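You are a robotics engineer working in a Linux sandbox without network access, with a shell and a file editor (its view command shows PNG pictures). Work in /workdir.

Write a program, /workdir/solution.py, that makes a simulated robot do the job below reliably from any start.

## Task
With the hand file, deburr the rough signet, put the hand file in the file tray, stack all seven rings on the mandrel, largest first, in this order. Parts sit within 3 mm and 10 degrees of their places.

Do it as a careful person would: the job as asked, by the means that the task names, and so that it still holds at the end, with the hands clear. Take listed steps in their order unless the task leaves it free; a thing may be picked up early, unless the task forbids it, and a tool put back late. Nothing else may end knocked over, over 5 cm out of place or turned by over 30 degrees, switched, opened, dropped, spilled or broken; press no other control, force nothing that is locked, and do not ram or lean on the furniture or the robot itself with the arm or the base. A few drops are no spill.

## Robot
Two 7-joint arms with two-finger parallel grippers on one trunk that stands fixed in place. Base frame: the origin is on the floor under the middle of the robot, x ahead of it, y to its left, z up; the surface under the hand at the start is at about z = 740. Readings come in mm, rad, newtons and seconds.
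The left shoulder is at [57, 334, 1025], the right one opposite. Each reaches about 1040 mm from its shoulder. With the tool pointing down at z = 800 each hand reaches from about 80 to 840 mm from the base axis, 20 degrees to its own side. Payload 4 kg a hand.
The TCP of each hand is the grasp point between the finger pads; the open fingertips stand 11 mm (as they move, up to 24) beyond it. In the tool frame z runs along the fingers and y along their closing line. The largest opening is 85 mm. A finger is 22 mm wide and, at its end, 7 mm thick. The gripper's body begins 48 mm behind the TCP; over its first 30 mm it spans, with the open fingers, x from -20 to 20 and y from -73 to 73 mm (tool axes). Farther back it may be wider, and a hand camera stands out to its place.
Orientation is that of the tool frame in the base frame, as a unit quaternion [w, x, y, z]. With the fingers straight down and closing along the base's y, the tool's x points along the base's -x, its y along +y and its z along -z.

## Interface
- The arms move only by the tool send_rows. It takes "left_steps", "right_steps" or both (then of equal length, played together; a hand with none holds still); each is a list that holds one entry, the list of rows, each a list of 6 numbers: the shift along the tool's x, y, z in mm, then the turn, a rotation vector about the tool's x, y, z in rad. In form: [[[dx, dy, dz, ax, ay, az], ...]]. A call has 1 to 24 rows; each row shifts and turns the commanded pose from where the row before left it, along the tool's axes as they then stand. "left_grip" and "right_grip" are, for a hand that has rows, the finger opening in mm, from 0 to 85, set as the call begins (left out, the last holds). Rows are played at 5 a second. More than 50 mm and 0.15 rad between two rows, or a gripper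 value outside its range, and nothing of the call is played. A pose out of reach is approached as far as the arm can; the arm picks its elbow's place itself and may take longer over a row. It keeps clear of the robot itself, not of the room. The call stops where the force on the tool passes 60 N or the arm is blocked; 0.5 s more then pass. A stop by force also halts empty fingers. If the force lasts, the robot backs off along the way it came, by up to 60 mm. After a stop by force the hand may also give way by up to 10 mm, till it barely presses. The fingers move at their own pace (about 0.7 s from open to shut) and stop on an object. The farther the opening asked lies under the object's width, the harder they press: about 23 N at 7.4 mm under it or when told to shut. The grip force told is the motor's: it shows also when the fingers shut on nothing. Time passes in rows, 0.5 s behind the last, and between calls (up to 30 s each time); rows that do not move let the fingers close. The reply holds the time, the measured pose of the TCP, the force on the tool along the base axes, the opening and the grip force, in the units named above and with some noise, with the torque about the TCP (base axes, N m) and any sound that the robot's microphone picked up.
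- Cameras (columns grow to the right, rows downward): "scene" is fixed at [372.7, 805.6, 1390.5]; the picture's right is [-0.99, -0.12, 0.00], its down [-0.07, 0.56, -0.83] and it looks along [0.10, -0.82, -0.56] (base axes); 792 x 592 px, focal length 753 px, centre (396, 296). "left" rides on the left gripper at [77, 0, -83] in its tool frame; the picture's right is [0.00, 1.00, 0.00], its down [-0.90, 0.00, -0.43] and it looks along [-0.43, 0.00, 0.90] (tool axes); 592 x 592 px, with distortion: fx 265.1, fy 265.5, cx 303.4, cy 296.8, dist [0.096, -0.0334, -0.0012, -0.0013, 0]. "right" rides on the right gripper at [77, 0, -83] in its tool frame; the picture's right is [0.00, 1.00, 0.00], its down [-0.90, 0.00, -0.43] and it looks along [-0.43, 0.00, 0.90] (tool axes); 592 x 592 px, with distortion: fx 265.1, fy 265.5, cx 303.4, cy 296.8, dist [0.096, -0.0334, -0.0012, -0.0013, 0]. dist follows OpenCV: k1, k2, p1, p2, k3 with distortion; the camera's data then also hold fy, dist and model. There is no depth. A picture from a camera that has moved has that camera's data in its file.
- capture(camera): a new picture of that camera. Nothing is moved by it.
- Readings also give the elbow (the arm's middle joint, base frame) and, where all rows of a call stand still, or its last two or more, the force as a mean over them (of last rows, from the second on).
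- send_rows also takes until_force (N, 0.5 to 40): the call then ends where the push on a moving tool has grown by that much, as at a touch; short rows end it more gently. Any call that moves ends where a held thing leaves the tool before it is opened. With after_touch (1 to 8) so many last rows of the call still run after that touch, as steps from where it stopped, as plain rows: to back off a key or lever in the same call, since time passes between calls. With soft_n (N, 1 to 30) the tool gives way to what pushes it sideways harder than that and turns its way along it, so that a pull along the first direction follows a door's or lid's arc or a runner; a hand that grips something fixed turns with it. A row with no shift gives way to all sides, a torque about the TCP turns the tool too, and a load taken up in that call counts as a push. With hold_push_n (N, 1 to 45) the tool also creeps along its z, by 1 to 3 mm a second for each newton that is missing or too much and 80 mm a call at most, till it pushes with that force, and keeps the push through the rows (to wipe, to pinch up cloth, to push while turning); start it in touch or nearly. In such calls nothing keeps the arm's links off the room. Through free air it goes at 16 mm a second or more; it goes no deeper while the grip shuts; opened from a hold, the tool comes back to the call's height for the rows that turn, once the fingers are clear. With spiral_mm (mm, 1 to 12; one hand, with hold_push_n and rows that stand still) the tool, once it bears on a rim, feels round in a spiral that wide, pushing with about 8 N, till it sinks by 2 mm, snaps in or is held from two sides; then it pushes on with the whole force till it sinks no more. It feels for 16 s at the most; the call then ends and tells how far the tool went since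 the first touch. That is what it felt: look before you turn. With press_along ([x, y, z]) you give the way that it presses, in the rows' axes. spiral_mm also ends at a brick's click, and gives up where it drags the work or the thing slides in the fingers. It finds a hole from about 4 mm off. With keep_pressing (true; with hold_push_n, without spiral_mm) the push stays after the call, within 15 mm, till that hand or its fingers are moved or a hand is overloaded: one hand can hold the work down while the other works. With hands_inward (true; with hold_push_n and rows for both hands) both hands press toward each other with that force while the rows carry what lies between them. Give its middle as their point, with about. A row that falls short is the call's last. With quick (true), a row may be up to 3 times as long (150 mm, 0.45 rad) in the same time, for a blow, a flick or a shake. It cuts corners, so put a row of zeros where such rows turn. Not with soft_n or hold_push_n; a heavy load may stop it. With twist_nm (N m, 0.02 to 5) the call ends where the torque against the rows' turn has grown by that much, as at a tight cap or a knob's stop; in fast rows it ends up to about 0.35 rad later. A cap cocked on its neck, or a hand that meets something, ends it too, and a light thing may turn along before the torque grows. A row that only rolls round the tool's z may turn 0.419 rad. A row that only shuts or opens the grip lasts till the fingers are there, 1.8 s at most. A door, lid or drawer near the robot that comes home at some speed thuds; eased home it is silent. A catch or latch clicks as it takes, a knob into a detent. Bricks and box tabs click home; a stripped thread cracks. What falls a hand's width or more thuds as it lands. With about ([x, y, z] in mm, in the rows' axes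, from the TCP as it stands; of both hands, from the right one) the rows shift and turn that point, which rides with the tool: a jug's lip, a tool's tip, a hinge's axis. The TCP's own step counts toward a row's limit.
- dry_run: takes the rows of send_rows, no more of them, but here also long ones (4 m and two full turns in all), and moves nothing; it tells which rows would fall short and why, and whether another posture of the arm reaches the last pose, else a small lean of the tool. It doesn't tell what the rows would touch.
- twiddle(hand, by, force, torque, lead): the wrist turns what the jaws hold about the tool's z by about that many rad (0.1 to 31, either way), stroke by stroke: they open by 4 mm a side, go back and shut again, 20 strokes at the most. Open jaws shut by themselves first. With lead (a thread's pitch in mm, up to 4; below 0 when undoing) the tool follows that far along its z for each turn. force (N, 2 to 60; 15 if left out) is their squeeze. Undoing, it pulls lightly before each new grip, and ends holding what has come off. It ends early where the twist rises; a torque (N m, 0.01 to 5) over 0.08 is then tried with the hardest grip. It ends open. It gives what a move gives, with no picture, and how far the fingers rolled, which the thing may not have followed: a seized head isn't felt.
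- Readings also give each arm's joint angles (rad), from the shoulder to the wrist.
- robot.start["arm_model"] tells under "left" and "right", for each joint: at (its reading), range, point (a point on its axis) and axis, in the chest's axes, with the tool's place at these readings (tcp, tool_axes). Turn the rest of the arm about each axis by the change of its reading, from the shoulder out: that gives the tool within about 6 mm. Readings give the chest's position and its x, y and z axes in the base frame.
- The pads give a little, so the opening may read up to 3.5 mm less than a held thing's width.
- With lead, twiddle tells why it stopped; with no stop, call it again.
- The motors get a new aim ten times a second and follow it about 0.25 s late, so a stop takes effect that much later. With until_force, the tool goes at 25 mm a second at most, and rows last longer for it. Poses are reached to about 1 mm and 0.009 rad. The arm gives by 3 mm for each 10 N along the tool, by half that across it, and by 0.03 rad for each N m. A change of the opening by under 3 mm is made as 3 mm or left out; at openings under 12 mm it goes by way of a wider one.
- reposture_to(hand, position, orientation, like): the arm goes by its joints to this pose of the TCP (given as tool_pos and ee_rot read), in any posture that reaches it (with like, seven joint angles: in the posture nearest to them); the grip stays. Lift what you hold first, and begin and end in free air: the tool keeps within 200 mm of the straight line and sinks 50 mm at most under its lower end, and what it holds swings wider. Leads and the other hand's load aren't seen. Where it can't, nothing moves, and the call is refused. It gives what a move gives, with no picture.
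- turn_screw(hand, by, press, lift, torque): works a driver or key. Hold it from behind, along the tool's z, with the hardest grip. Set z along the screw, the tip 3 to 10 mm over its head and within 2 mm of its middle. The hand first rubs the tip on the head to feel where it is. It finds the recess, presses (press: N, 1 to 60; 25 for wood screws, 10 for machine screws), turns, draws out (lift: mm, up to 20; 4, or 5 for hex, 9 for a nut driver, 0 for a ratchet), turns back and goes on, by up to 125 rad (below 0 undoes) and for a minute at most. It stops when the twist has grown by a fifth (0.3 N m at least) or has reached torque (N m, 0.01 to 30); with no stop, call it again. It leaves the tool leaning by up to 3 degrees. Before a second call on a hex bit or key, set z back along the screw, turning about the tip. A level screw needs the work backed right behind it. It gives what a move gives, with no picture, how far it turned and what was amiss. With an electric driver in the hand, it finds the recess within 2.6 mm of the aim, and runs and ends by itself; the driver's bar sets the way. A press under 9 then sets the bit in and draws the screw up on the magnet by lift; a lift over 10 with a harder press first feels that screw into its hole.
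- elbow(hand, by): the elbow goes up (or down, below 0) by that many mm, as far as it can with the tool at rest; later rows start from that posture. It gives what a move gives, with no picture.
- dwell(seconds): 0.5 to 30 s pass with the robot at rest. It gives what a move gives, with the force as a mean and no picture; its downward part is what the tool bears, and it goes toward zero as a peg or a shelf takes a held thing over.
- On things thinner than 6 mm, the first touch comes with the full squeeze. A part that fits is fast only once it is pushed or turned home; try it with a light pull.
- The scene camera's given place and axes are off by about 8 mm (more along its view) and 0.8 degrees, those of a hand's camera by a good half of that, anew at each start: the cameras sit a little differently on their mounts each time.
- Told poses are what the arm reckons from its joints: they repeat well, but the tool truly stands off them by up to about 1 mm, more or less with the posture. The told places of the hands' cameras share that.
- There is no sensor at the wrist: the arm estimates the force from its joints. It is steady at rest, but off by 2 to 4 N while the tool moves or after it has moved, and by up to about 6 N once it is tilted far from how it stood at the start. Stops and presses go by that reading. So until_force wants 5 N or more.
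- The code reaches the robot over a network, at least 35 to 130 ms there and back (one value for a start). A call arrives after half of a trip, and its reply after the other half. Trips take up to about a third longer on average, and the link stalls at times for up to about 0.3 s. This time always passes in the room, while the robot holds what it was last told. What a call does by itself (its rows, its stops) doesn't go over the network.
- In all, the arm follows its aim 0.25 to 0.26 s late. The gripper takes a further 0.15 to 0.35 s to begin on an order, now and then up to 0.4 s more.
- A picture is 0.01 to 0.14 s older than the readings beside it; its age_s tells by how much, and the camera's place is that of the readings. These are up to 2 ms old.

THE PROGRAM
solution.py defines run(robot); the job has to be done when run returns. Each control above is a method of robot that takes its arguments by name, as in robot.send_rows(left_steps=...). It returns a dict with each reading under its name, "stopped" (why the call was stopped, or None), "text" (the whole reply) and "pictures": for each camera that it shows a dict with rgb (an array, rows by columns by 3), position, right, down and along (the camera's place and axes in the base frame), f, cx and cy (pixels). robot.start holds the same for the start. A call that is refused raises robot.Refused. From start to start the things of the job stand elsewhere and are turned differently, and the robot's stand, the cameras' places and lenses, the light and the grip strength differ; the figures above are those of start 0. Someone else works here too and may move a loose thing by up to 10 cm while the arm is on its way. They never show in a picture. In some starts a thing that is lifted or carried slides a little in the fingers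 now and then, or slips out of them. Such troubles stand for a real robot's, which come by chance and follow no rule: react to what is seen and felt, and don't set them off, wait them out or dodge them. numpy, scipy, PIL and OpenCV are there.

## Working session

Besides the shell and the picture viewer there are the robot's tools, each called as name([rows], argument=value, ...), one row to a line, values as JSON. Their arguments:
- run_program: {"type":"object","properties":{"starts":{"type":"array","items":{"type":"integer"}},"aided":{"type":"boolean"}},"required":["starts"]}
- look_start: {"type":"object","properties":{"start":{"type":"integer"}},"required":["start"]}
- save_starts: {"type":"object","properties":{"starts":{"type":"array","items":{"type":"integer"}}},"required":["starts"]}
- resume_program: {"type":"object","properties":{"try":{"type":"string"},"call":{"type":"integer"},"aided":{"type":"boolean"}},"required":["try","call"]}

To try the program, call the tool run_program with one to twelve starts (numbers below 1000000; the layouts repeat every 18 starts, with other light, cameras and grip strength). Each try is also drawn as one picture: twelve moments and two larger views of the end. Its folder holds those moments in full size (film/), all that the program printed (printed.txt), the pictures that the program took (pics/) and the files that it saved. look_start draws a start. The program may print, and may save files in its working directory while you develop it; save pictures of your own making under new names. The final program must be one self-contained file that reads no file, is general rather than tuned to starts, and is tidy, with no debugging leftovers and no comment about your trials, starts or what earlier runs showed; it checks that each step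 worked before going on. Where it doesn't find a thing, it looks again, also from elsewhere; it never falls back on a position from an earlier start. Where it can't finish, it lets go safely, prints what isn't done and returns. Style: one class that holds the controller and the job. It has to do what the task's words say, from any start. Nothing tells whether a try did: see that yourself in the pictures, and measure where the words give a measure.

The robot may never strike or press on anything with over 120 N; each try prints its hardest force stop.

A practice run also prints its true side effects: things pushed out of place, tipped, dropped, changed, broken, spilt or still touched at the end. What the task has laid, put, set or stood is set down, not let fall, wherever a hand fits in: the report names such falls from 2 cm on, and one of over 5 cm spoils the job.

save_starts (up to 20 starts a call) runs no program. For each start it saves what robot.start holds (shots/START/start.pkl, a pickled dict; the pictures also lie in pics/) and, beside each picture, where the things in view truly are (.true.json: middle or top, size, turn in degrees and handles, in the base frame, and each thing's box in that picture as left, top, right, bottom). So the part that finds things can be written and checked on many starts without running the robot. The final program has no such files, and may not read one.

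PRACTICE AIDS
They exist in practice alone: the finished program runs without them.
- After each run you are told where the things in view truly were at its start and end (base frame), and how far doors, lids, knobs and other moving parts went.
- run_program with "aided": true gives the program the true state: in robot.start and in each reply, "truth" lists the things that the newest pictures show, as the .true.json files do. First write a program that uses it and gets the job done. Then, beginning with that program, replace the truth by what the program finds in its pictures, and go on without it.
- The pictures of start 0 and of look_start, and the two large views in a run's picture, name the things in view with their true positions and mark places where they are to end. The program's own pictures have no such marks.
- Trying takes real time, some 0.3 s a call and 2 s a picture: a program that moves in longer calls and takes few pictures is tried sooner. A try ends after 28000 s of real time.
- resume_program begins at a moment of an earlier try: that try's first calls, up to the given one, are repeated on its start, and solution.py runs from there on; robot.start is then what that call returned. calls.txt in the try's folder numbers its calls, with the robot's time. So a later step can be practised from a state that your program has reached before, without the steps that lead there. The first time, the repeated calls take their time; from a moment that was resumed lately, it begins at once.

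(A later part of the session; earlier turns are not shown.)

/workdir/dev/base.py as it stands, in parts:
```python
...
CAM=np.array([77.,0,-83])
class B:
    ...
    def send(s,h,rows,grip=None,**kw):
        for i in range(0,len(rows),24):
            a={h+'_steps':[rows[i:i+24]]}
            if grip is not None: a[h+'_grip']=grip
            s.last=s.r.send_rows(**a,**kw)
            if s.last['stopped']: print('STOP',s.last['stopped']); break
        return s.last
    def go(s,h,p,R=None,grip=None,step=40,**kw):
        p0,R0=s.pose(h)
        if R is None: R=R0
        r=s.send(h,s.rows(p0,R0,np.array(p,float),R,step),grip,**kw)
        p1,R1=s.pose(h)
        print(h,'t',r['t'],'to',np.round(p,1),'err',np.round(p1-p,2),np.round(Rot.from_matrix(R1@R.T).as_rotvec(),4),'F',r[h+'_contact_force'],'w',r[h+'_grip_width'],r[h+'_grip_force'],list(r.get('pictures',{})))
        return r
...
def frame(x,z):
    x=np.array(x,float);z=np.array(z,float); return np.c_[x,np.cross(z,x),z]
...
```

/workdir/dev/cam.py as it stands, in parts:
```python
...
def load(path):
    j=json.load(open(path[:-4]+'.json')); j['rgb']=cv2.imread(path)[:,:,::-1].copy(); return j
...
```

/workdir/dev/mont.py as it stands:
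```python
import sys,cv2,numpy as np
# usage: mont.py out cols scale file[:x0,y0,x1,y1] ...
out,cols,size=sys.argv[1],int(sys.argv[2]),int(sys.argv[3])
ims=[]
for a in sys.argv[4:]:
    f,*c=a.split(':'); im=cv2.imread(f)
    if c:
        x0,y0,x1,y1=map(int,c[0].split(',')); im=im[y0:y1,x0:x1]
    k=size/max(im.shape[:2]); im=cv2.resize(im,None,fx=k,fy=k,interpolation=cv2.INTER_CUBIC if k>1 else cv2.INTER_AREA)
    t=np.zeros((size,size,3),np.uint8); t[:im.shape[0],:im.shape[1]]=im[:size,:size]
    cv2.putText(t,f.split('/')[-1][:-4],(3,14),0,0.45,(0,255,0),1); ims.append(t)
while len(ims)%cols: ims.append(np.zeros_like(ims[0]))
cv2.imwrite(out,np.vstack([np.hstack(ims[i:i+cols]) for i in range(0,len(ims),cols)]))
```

View /tmp/m.png

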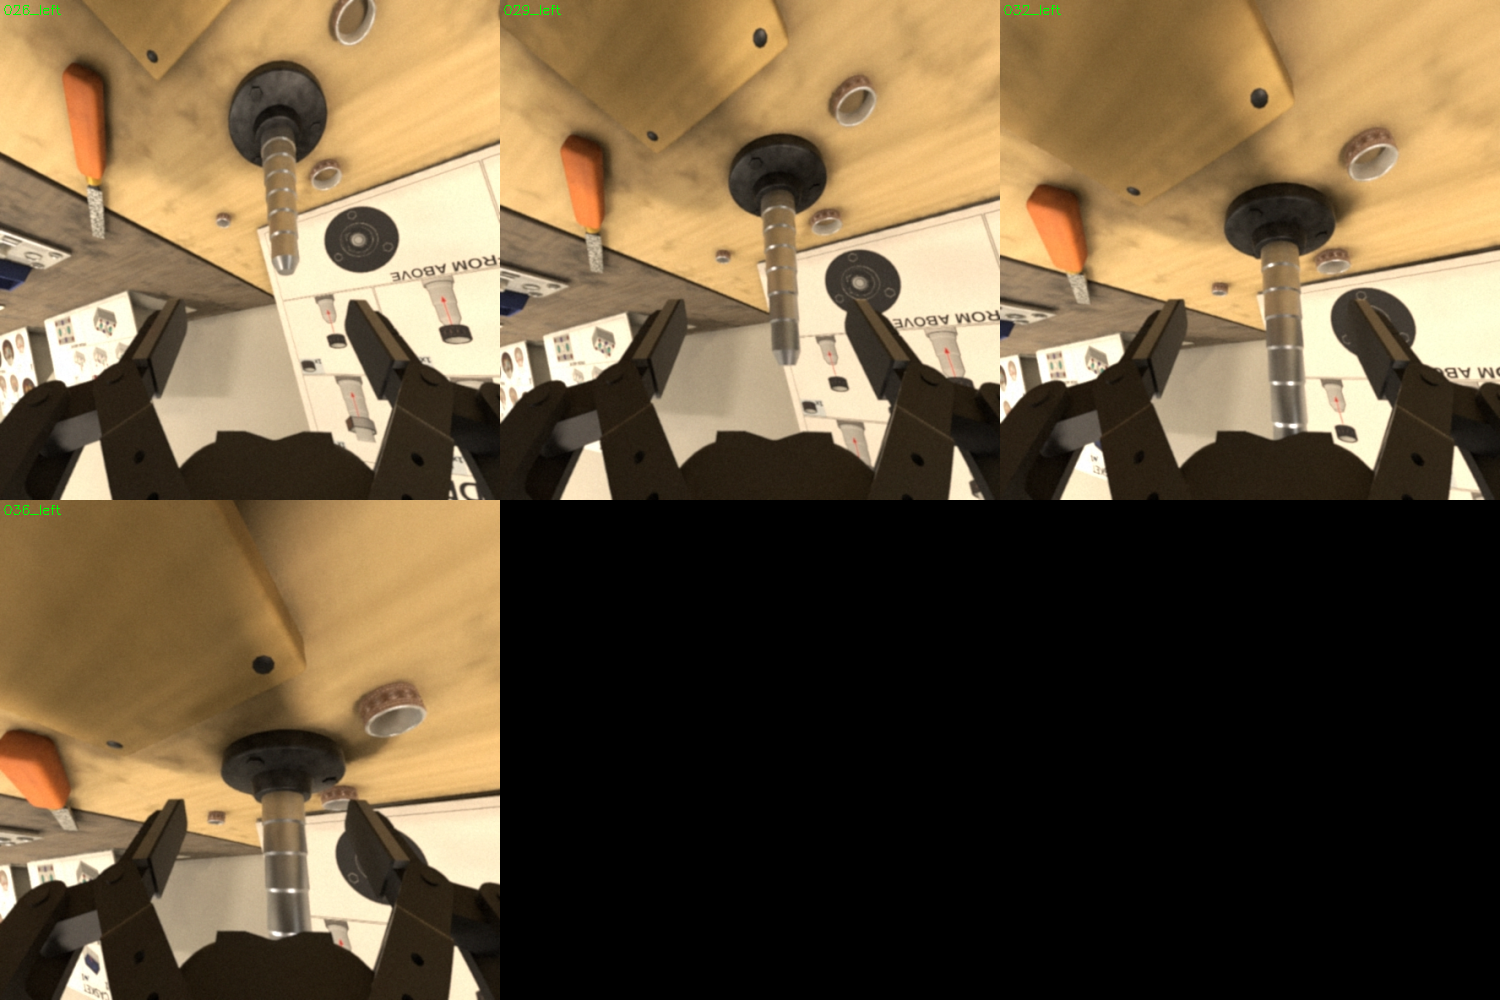

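```bash
cd /workdir; cat > dev/e17.py <<'E'
def pose_of(a,lam):
    a=np.radians(a); d=-np.array([np.cos(a),np.sin(a),0]); up=np.array([0,0,1.]); c,s=np.cos(np.radians(lam)),np.sin(np.radians(lam))
    return frame(d*c+up*s,d*s-up*c)
def run(robot):
    b=B(robot); log=[]
    b.go('right',[380,-450,1080]); 
    for h,sg in (('left',1),('right',-1)):
        views=[((370,240,1020),0,0),((560,240,1020),0,0),((560,40,1000),0,0),((370,40,1000),0,0),
               ((430,100,985),0,-35),
               ((500,-20,1040),90,0),((620,130,1000),90,0),((450,150,1100),90,0),
               ((690,200,1020),180,0),((690,0,1020),180,0),((520,60,1060),150,25),((500,200,985),270,-35)]
        for c,a,lam in views:
            R=pose_of(sg*a,lam); p=np.array(c)*[1,sg,1]-R@CAM
            if a==270: b.go(h,[500,sg*150,1000],pose_of(sg*220,0))
            b.go(h,p,R); b.send(h,Z)
            r=robot.capture(camera=h); pic=r['pictures'][h]
            log.append(dict(hand=h,pic=pic,read={k:v for k,v in b.last.items() if k not in('pictures','truth','text')},truth=r['truth']))
        b.go(h,[450,sg*250,1080],pose_of(sg*130,0)); b.go(h,[380,sg*450,1080],pose_of(sg*60,0))
    pickle.dump(log,open('survey.pkl','wb'))
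E
cat dev/base.py dev/e17.py > solution.py
```

```text
(no output)
```

run_program(starts=[1,12], aided=true)

```text
start 1: the program ran to its end; ended at 97 s after 79 calls; force stops 0; side effects: none; picture: runs/020_start1/film.png
truly, at the start (base frame, mm): hand file middle [537.0, -212.0, 748.0], turned -63.0 degrees; rough signet middle [463.0, 95.0, 745.0], turned -141.0 degrees; file tray top [380.0, -60.0, 744.0], turned -90.0 degrees; filigree ring middle [651.0, -26.0, 745.0], turned -111.0 degrees; filigree ring middle [531.0, 103.0, 745.0], turned -110.0 degrees; filigree ring middle [602.0, 99.0, 745.0], turned 173.0 degrees; plain band middle [487.0, 141.0, 745.0], turned -92.0 degrees; filigree ring middle [560.0, 21.0, 745.0], turned -94.0 degrees; filigree ring middle [648.0, -150.0, 745.0], turned 43.0 degrees; brooch case middle [470.0, 265.0, 754.0], turned -84.0 degrees; file tray middle [380.0, -60.0, 747.0], turned -90.0 degrees; tin middle [570.0, 265.0, 752.0], turned -90.0 degrees; teal box lid flap middle [510.0, 339.0, 741.0], turned to 0.0 degrees (shut 90.0, open 0.0); casket lid middle [525.0, -425.0, 756.0], turned -2.0 degrees
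truly, at the end (base frame, mm): hand file middle [537.0, -212.0, 748.0], turned -63.0 degrees; rough signet middle [463.0, 95.0, 745.0], turned -141.0 degrees; file tray top [380.0, -60.0, 744.0], turned -90.0 degrees; filigree ring middle [651.0, -26.0, 745.0], turned -111.0 degrees; filigree ring middle [531.0, 103.0, 745.0], turned -110.0 degrees; filigree ring middle [602.0, 99.0, 745.0], turned 173.0 degrees; plain band middle [487.0, 141.0, 745.0], turned -92.0 degrees; filigree ring middle [560.0, 21.0, 745.0], turned -94.0 degrees; filigree ring middle [648.0, -150.0, 745.0], turned 43.0 degrees; casket lid middle [525.0, -425.0, 756.0], turned -2.0 degrees; velvet liner middle [520.0, -538.0, 754.0], turned 1.0 degrees; silver casket middle [513.0, -690.0, 772.0], turned -90.0 degrees
truly, parts that move: teal box lid flap turns from 90 (shut) to 0 (open) degrees: 0 at the start, 0 to 0 on the way, 0 at the end; teal box right lid wing turns from 90 (shut) to 0 (open) degrees: 0 at the start, 0 to 0 on the way, 0 at the end; teal box lid turns from 90 (shut) to 0 (open) degrees: 0 at the start, 0 to 0 on the way, 0 at the end; teal box left lid wing turns from 90 (shut) to 0 (open) degrees: 0 at the start, 0 to 0 on the way, 0 at the end; teal box left back ear turns from 90 (shut) to 0 (open) degrees: 0 at the start, 0 to 0 on the way, 0 at the end; teal box right back ear turns from 90 (shut) to 0 (open) degrees: 0 at the start, 0 to 0 on the way, 0 at the end; teal box back wall turns from 90 (shut) to 0 (open) degrees: -0 at the start, -0 to -0 on the way, -0 at the end

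start 12: the program ran to its end; ended at 90 s after 79 calls; force stops 0; side effects: none; picture: runs/020_start12/film.png
truly, at the start (base frame, mm): hand file middle [634.0, -178.0, 748.0], turned -16.0 degrees; rough signet middle [531.0, 115.0, 745.0], turned -36.0 degrees; file tray top [384.0, -21.0, 744.0], turned -71.0 degrees; filigree ring middle [533.0, -74.0, 745.0], turned -14.0 degrees; filigree ring middle [625.0, 72.0, 745.0], turned 169.0 degrees; filigree ring middle [615.0, -101.0, 745.0], turned 37.0 degrees; plain band middle [481.0, -201.0, 745.0], turned -11.0 degrees; filigree ring middle [386.0, 140.0, 745.0], turned 150.0 degrees; filigree ring middle [587.0, 161.0, 745.0], turned 59.0 degrees; file tray middle [384.0, -21.0, 747.0], turned -71.0 degrees; casket lid middle [525.0, -425.0, 756.0], turned -2.0 degrees; brooch case middle [470.0, 265.0, 754.0], turned -84.0 degrees
truly, at the end (base frame, mm): hand file middle [634.0, -178.0, 748.0], turned -16.0 degrees; rough signet middle [531.0, 115.0, 745.0], turned -36.0 degrees; file tray top [384.0, -21.0, 744.0], turned -71.0 degrees; filigree ring middle [533.0, -74.0, 745.0], turned -14.0 degrees; filigree ring middle [625.0, 72.0, 745.0], turned 169.0 degrees; filigree ring middle [615.0, -101.0, 745.0], turned 37.0 degrees; plain band middle [481.0, -201.0, 745.0], turned -11.0 degrees; filigree ring middle [386.0, 140.0, 745.0], turned 150.0 degrees; filigree ring middle [587.0, 161.0, 745.0], turned 59.0 degrees; casket lid middle [525.0, -425.0, 756.0], turned -2.0 degrees; velvet liner middle [520.0, -538.0, 754.0], turned 1.0 degrees; teal box lid flap middle [510.0, 339.0, 741.0], turned to 0.0 degrees (shut 90.0, open 0.0); brooch case middle [470.0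, 265.0, 754.0], turned -84.0 degrees; silver casket middle [513.0, -690.0, 772.0], turned -90.0 degrees; tin middle [570.0, 265.0, 752.0], turned -90.0 degrees
truly, parts that move: teal box lid flap turns from 90 (shut) to 0 (open) degrees: 0 at the start, 0 to 0 on the way, 0 at the end; teal box right lid wing turns from 90 (shut) to 0 (open) degrees: 0 at the start, 0 to 0 on the way, 0 at the end; teal box lid turns from 90 (shut) to 0 (open) degrees: 0 at the start, 0 to 0 on the way, 0 at the end; teal box left lid wing turns from 90 (shut) to 0 (open) degrees: 0 at the start, 0 to 0 on the way, 0 at the end; teal box right back ear turns from 90 (shut) to 0 (open) degrees: 0 at the start, 0 to 0 on the way, 0 at the end; teal box back wall turns from 90 (shut) to 0 (open) degrees: -0 at the start, -0 to -0 on the way, -0 at the end
```

```bash
cd /workdir; cat runs/020_start*/printed.txt; ls runs/020_start1; python dev/mont.py /tmp/m.png 4 380 $(ls runs/020_start1/pics/*_left.png | tail -12)
```

```text
calls.txt
film
film.png
pics
printed.txt
solution.py
survey.pkl
```

View /tmp/m.png

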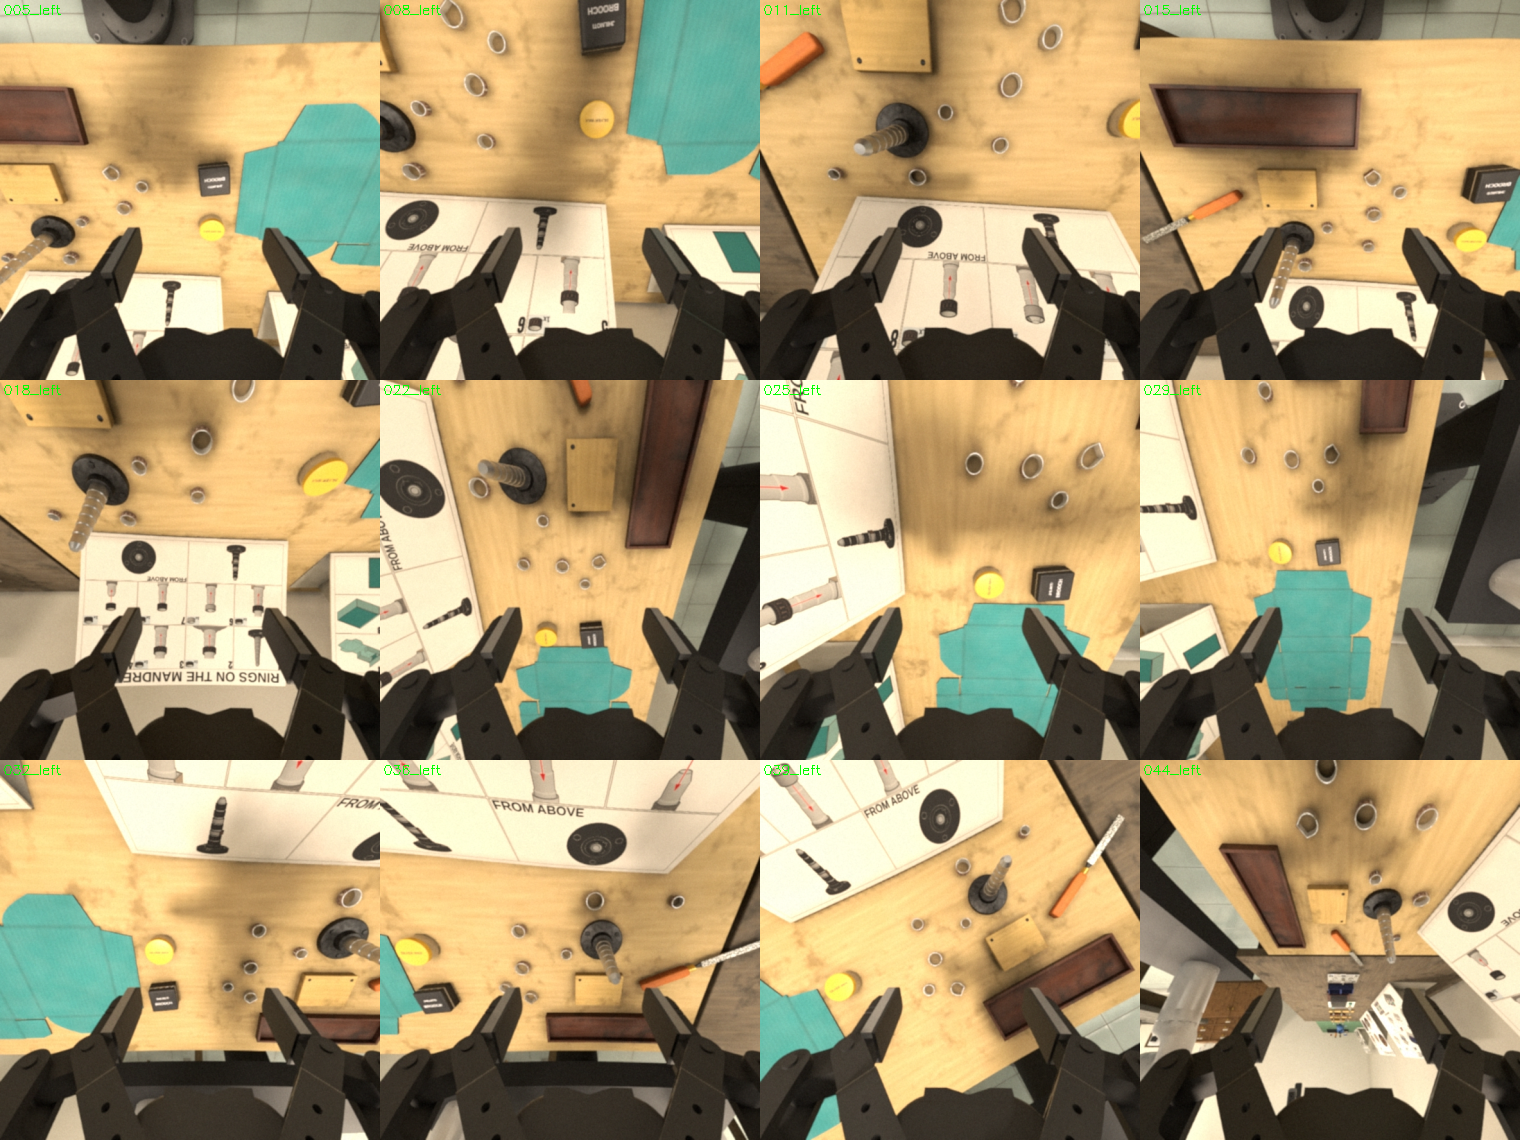

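```bash
cd /workdir; cat > dev/cal.py <<'E'
import numpy as np, cv2, pickle, sys, time, itertools
from scipy.spatial.transform import Rotation as Rot
from scipy.optimize import least_squares
class View:
    def __init__(s,pic):
        s.rgb=pic['rgb']; R=np.array([pic['right'],pic['down'],pic['along']],float).T
        u,_,vt=np.linalg.svd(R); s.R0=u@vt; s.p0=np.array(pic['position'],float)
        s.K0=np.array([pic['f'],pic['fy'],pic['cx'],pic['cy']]); s.d0=np.array(pic['dist'],float); s.set(np.zeros(12))
    def set(s,x):
        x=np.r_[x,np.zeros(12-len(x))]
        s.p=s.p0+s.R0@x[:3]; s.R=s.R0@Rot.from_rotvec(x[3:6]/200).as_matrix()
        k=s.K0+x[6:10]; s.K=np.array([[k[0],0,k[2]],[0,k[1],k[3]],[0,0,1]]); s.d=s.d0+np.r_[x[10:12]/100,0,0,0]
    def project(s,P):
        q=(P-s.p)@s.R; z=np.maximum(q[...,2],1e-3); x=q[...,0]/z; y=q[...,1]/z
        k1,k2,p1,p2,_=s.d; r2=x*x+y*y; g=np.where(r2<3,1+k1*r2+k2*r2*r2,10)
        return np.stack([s.K[0,0]*(x*g+2*p1*x*y+p2*(r2+2*x*x))+s.K[0,2],s.K[1,1]*(y*g+p1*(r2+2*y*y)+2*p2*x*y)+s.K[1,2]],-1)
    def rays(s,uv):
        n=cv2.undistortPointsIter(np.asarray(uv,float).reshape(-1,1,2),s.K,s.d,None,None,(3,20,1e-6)).reshape(-1,2)
        r=np.c_[n,np.ones(len(n))]@s.R.T; return r/np.linalg.norm(r,axis=1,keepdims=True)
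    def onplane(s,uv,z):
        r=s.rays(uv); return s.p+r*((z-s.p[2])/r[:,2:])
def free_mask():
    m=np.ones((592,592),np.uint8)
    cv2.fillPoly(m,[np.array([[0,455],[100,425],[130,385],[185,335],[240,335],[240,400],[225,490],[375,490],[365,400],[365,335],[425,335],[480,385],[500,425],[592,455],[592,592],[0,592]])],0)
    return m
def sift_cal(V,n=6):
    sift=cv2.SIFT_create(1500,contrastThreshold=0.012,enable_precise_upscale=True); M=free_mask()
    F=[sift.detectAndCompute(cv2.cvtColor(v.rgb,cv2.COLOR_RGB2GRAY),M) for v in V]
    pairs=[]; bf=cv2.BFMatcher()
    for i,j in itertools.combinations(range(len(V)),2):
        m=[a for a,b in bf.knnMatch(F[i][1],F[j][1],k=2) if a.distance<0.7*b.distance and F[i][0][a.queryIdx].size<12]
        if len(m)>5: pairs.append((i,j,np.array([F[i][0][a.queryIdx].pt for a in m]),np.array([F[j][0][a.trainIdx].pt for a in m])))
    def res(x):
        for v in V: v.set(x)
        o=[]
        for i,j,a,b in pairs:
            ra,rb=V[i].rays(a),V[j].rays(b); t=V[j].p-V[i].p; t/=np.linalg.norm(t)
            na,nb=np.cross(t,ra),np.cross(t,rb)
            o.append(265*np.sum(na*rb,1)/np.sqrt((na*na).sum(1)+(nb*nb).sum(1)))
        return np.concatenate(o)
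    x=np.zeros(n)
    for sc in (4,1.5,0.5): x=least_squares(res,x,loss='cauchy',f_scale=sc,diff_step=None).x
    r=res(x); return x,len(r),(abs(r)<1).sum(),np.median(abs(r))
X0,X1,Y0,Y1=320,800,-420,420
def rect(v,z,k=1.0):
    X,Y=np.meshgrid(X0+np.arange(int((X1-X0)*k))/k,Y0+np.arange(int((Y1-Y0)*k))/k,indexing='ij')
    uv=v.project(np.stack([X,Y,np.full_like(X,z)],-1)).astype(np.float32)
    ok=cv2.remap(free_mask(),uv[...,0],uv[...,1],cv2.INTER_NEAREST)>0
    ok&=np.hypot(X-v.p[0],Y-v.p[1])<1.3*(v.p[2]-z)
    return cv2.remap(v.rgb,uv[...,0],uv[...,1],cv2.INTER_LINEAR),ok
def plane_cal(V,x,n=6,freez=False):
    x=np.r_[x,np.zeros(12)][:n]; z0=740.
    for search in (14,3):
        for v in V: v.set(x)
        G=[]
        for v in V:
            im,ok=rect(v,z0); f=im.astype(np.float32)
            g=np.log(f.mean(2)+5); g=cv2.GaussianBlur(g,(0,0),1.0)-cv2.GaussianBlur(g,(0,0),6)
            wood=ok&(f[...,0]>f[...,2]*1.2)&(f[...,1]>f[...,0]*0.68)&(f[...,1]<f[...,0]*1.02)&(abs(g)<0.15)
            G.append((g,cv2.erode(wood.astype(np.uint8),np.ones((31,31),np.uint8),borderValue=0)))
        pairs=[];h=12
        for i,j in itertools.combinations(range(len(V)),2):
            m=G[i][1]&G[j][1]; b=h+search; m[:b]=0;m[-b-1:]=0;m[:,:b]=0;m[:,-b-1:]=0
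            pts=cv2.goodFeaturesToTrack(G[i][0],40,0.05,14,mask=m,blockSize=15)
            if pts is None: continue
            A=[];Bq=[]
            for c,r in pts[:,0].astype(int):
                s=cv2.matchTemplate(G[j][0][r-b:r+b+1,c-b:c+b+1],G[i][0][r-h:r+h+1,c-h:c+h+1],cv2.TM_CCOEFF_NORMED)
                u,w=np.unravel_index(s.argmax(),s.shape)
                if s[u,w]<0.75 or min(u,w)==0 or max(u,w)==2*search: continue
                q=s[u-1:u+2,w-1:w+2]; gr=np.array([q[2,1]-q[0,1],q[1,2]-q[1,0]])/2
                xy=(q[2,2]+q[0,0]-q[0,2]-q[2,0])/4; H=np.array([[q[2,1]+q[0,1]-2*q[1,1],xy],[xy,q[1,2]+q[1,0]-2*q[1,1]]])
                if np.linalg.eigvalsh(H)[1]>-0.01: continue
                d=np.array([u,w])-search-np.linalg.solve(H,gr)
                A.append([X0+r,Y0+c,z0]); Bq.append([X0+r+d[0],Y0+c+d[1],z0])
            if A: pairs.append((i,j,V[i].project(np.array(A)),V[j].project(np.array(Bq))))
        def res(y):
            for v in V: v.set(y[:n])
            z=y[n] if freez else 740
            return np.concatenate([(V[i].onplane(a,z)-V[j].onplane(b,z))[:,:2].ravel() for i,j,a,b in pairs])
        y=np.r_[x,z0] if freez else x
        for sc in (3,1,0.4): y=least_squares(res,y,loss='cauchy',f_scale=sc).x
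        x=y[:n]
        if freez: z0=y[n]
    r=res(y); return y,len(r),(abs(r)<1).sum(),np.median(abs(r))
if __name__=='__main__':
    np.set_printoptions(precision=2,suppress=True,linewidth=150)
    for f in sys.argv[1:]:
        log=pickle.load(open(f+'/survey.pkl','rb'))
        for h in ('left','right'):
            V=[View(l['pic']) for l in log if l['hand']==h]
            t=time.time(); print(f,h)
            print(' sift6 ',*sift_cal(V),time.time()-t); print(' sift12',*sift_cal(V,12))
            t=time.time(); print(' pl6   ',*plane_cal(V,np.zeros(6)),time.time()-t)
            print(' pl6z  ',*plane_cal(V,np.zeros(6),6,True)); print(' pl12z ',*plane_cal(V,np.zeros(6),12,True))
E
python dev/cal.py runs/020_start1 runs/020_start12
```

```text
runs/020_start1 left
 sift6  [-4.4  -2.22 -3.89  1.96 -0.99 -0.32] 2404 1035 3.194746682628188 2.8014626502990723
 sift12 [-4.56 -2.32 -2.57  2.23 -0.98 -0.29 -1.12 -1.13 -0.14 -0.62 -0.34  0.12] 2404 1044 3.175658937754277
 pl6    [-3.73 -2.33 -3.87  1.95 -1.37 -0.5 ] 3014 2784 0.30436745188035275 2.3469910621643066
 pl6z   [ -3.73  -2.36  -3.79   1.96  -1.37  -0.51 739.88] 3012 2790 0.3028961014503011
 pl12z  [ -3.72  -2.59  -3.11   2.26  -1.38  -0.51  -0.67  -0.72  -0.02  -0.61   0.26  -0.11 739.83] 3032 2824 0.2879887997715187
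runs/020_start1 right
 sift6  [-0.61 -0.56 -1.19 -0.29  0.07 -0.66] 1714 718 4.029742883995913 2.285613536834717
 sift12 [ -1884.74   7233.83 -31622.86   -259.24      3.03      7.97   1483.68   -232.62   -576.24   1313.92     -9.3       3.34] 1714 1583 0.2724932621718006
 pl6    [-0.76 -0.43 -1.58 -0.36  0.19 -0.7 ] 2848 2726 0.25932971628373025 2.1585912704467773
 pl6z   [ -0.75  -0.54  -1.34  -0.32   0.18  -0.67 739.61] 2814 2699 0.2481575927915891
 pl12z  [ -0.83  -1.    -0.29  -0.04   0.1   -0.7   -0.89  -0.73  -0.19  -0.8    0.02  -0.05 739.61] 2814 2696 0.23634944602116548
runs/020_start12 left
 sift6  [-2.2   4.   -7.18  0.04 -2.15  0.56] 3190 2092 0.32227673281342656 2.0294864177703857
 sift12 [-2.38  3.69 -7.25  0.05 -2.31  0.58  0.18  0.13 -0.42 -0.28 -0.02 -0.03] 3190 2088 0.3161632746089303
 pl6    [-2.03  3.76 -7.06 -0.03 -2.27  0.53] 4046 3920 0.23141375623005445 2.342341899871826
 pl6z   [ -2.     3.86  -7.18  -0.02  -2.29   0.54 740.19] 4058 3943 0.22634413389162944
 pl12z  [ -2.63   3.52  -6.82   0.16  -2.37   0.59  -0.17  -0.17  -0.69  -0.54  -0.16   0.14 740.17] 4052 3945 0.20366024814191164
runs/020_start12 right
 sift6  [-0.4  -0.42  4.49 -1.13  0.1   0.23] 2407 1443 0.45015871438194227 1.699873685836792
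 sift12 [-0.76 -0.15  3.62 -1.2   0.14  0.28  1.05  0.84 -0.29  0.38 -0.09  0.1 ] 2407 1449 0.44877299795248443
 pl6    [-0.4  -0.29  4.46 -1.1   0.1   0.25] 3588 3448 0.23195064001577492 2.286947011947632
 pl6z   [ -0.39  -0.4    4.66  -1.09   0.08   0.29 739.69] 3634 3494 0.2246162985750928
 pl12z  [ -0.68  -0.05   4.18  -1.11   0.1    0.33   0.56   0.33  -0.25   0.36  -0.06   0.1  739.62] 3638 3498 0.2157956661179128
```

```bash
cd /workdir; cat > /tmp/r.py <<'E'
import sys; sys.path.insert(0,'dev')
from cal import *; from cam import load
x=np.array([-3.73,-2.33,-3.87,1.95,-1.37,-0.5])
log=pickle.load(open('runs/020_start1/survey.pkl','rb'))
V=[View(l['pic']) for l in log if l['hand']=='left']
S=[View(load(f'runs/004_start1/pics/{n}_left.png')) for n in ('026','029','032','036')]
for v in V+S: v.set(x)
def samp(v,P):
    uv=v.project(P).astype(np.float32); return cv2.remap(v.rgb,uv[...,0],uv[...,1],cv2.INTER_CUBIC)
k=4
ims=[]
for v in (V[2],V[5],V[9],V[10]):
    X,Y=np.meshgrid(635-np.arange(90*k)/k,-10-np.arange(90*k)/k,indexing='ij')
    im=samp(v,np.stack([X,Y,X*0+748],-1)); im=(255*(im/255.)**0.6).astype(np.uint8)
    for g in range(0,90,10): cv2.line(im,(g*k,0),(g*k,90*k),(0,255,0),1); cv2.line(im,(0,g*k),(90*k,g*k),(0,255,0),1)
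    ims.append(im)
cv2.imwrite('/tmp/m.png',np.hstack(ims)[:,:,::-1])
E
python /tmp/r.py
```

```text
(no output)
```

View /tmp/m.png

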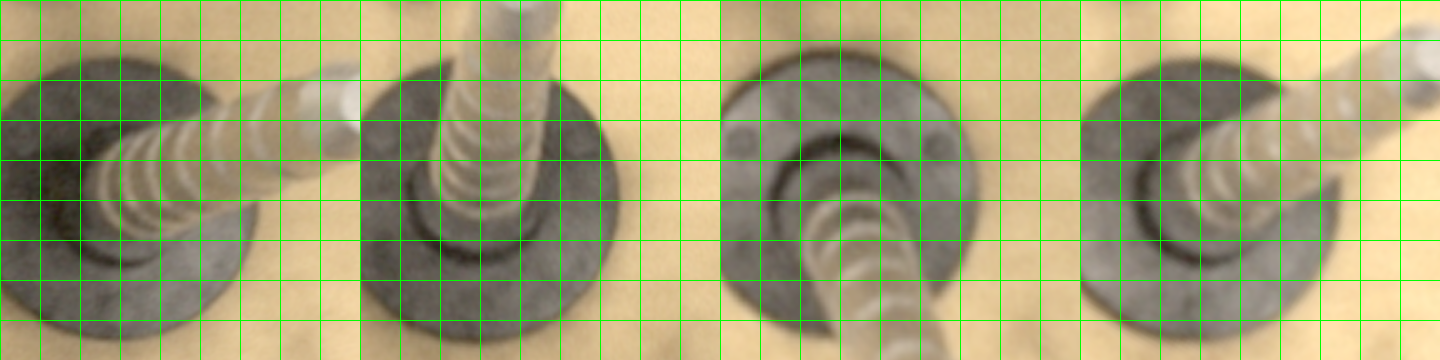

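```bash
cd /workdir; cat >> /tmp/r.py <<'E'
k=6.5; ims=[]
c=np.array([586,-39.6,0])
for v in S[:3]+[V[4]]:
    d=c-v.p; d[2]=0; d/=np.linalg.norm(d); e=np.array([d[1],-d[0],0])
    Zz,U=np.meshgrid(880-np.arange(int(145*k))/k,-28+np.arange(int(56*k))/k,indexing='ij')
    im=samp(v,c+U[...,None]*e+Zz[...,None]*[0,0,1]); im=(255*(im/255.)**0.8).astype(np.uint8)
    for z in range(740,880,10): y=int((880-z)*k); cv2.line(im,(0,y),(40,y),(0,255,0),1); cv2.line(im,(170,y),(194,y),(0,255,0),1); cv2.putText(im,str(z),(2,y-2),0,0.4,(255,0,0),1)
    for u in (-10,0,10):
        for y in range(0,im.shape[0],13): im[y:y+3,int((u+28)*k)]=(255,0,0)
    ims.append(im)
cv2.imwrite('/tmp/m.png',np.hstack(ims)[:,:,::-1])
E
python /tmp/r.py
```

```text
(no output)
```

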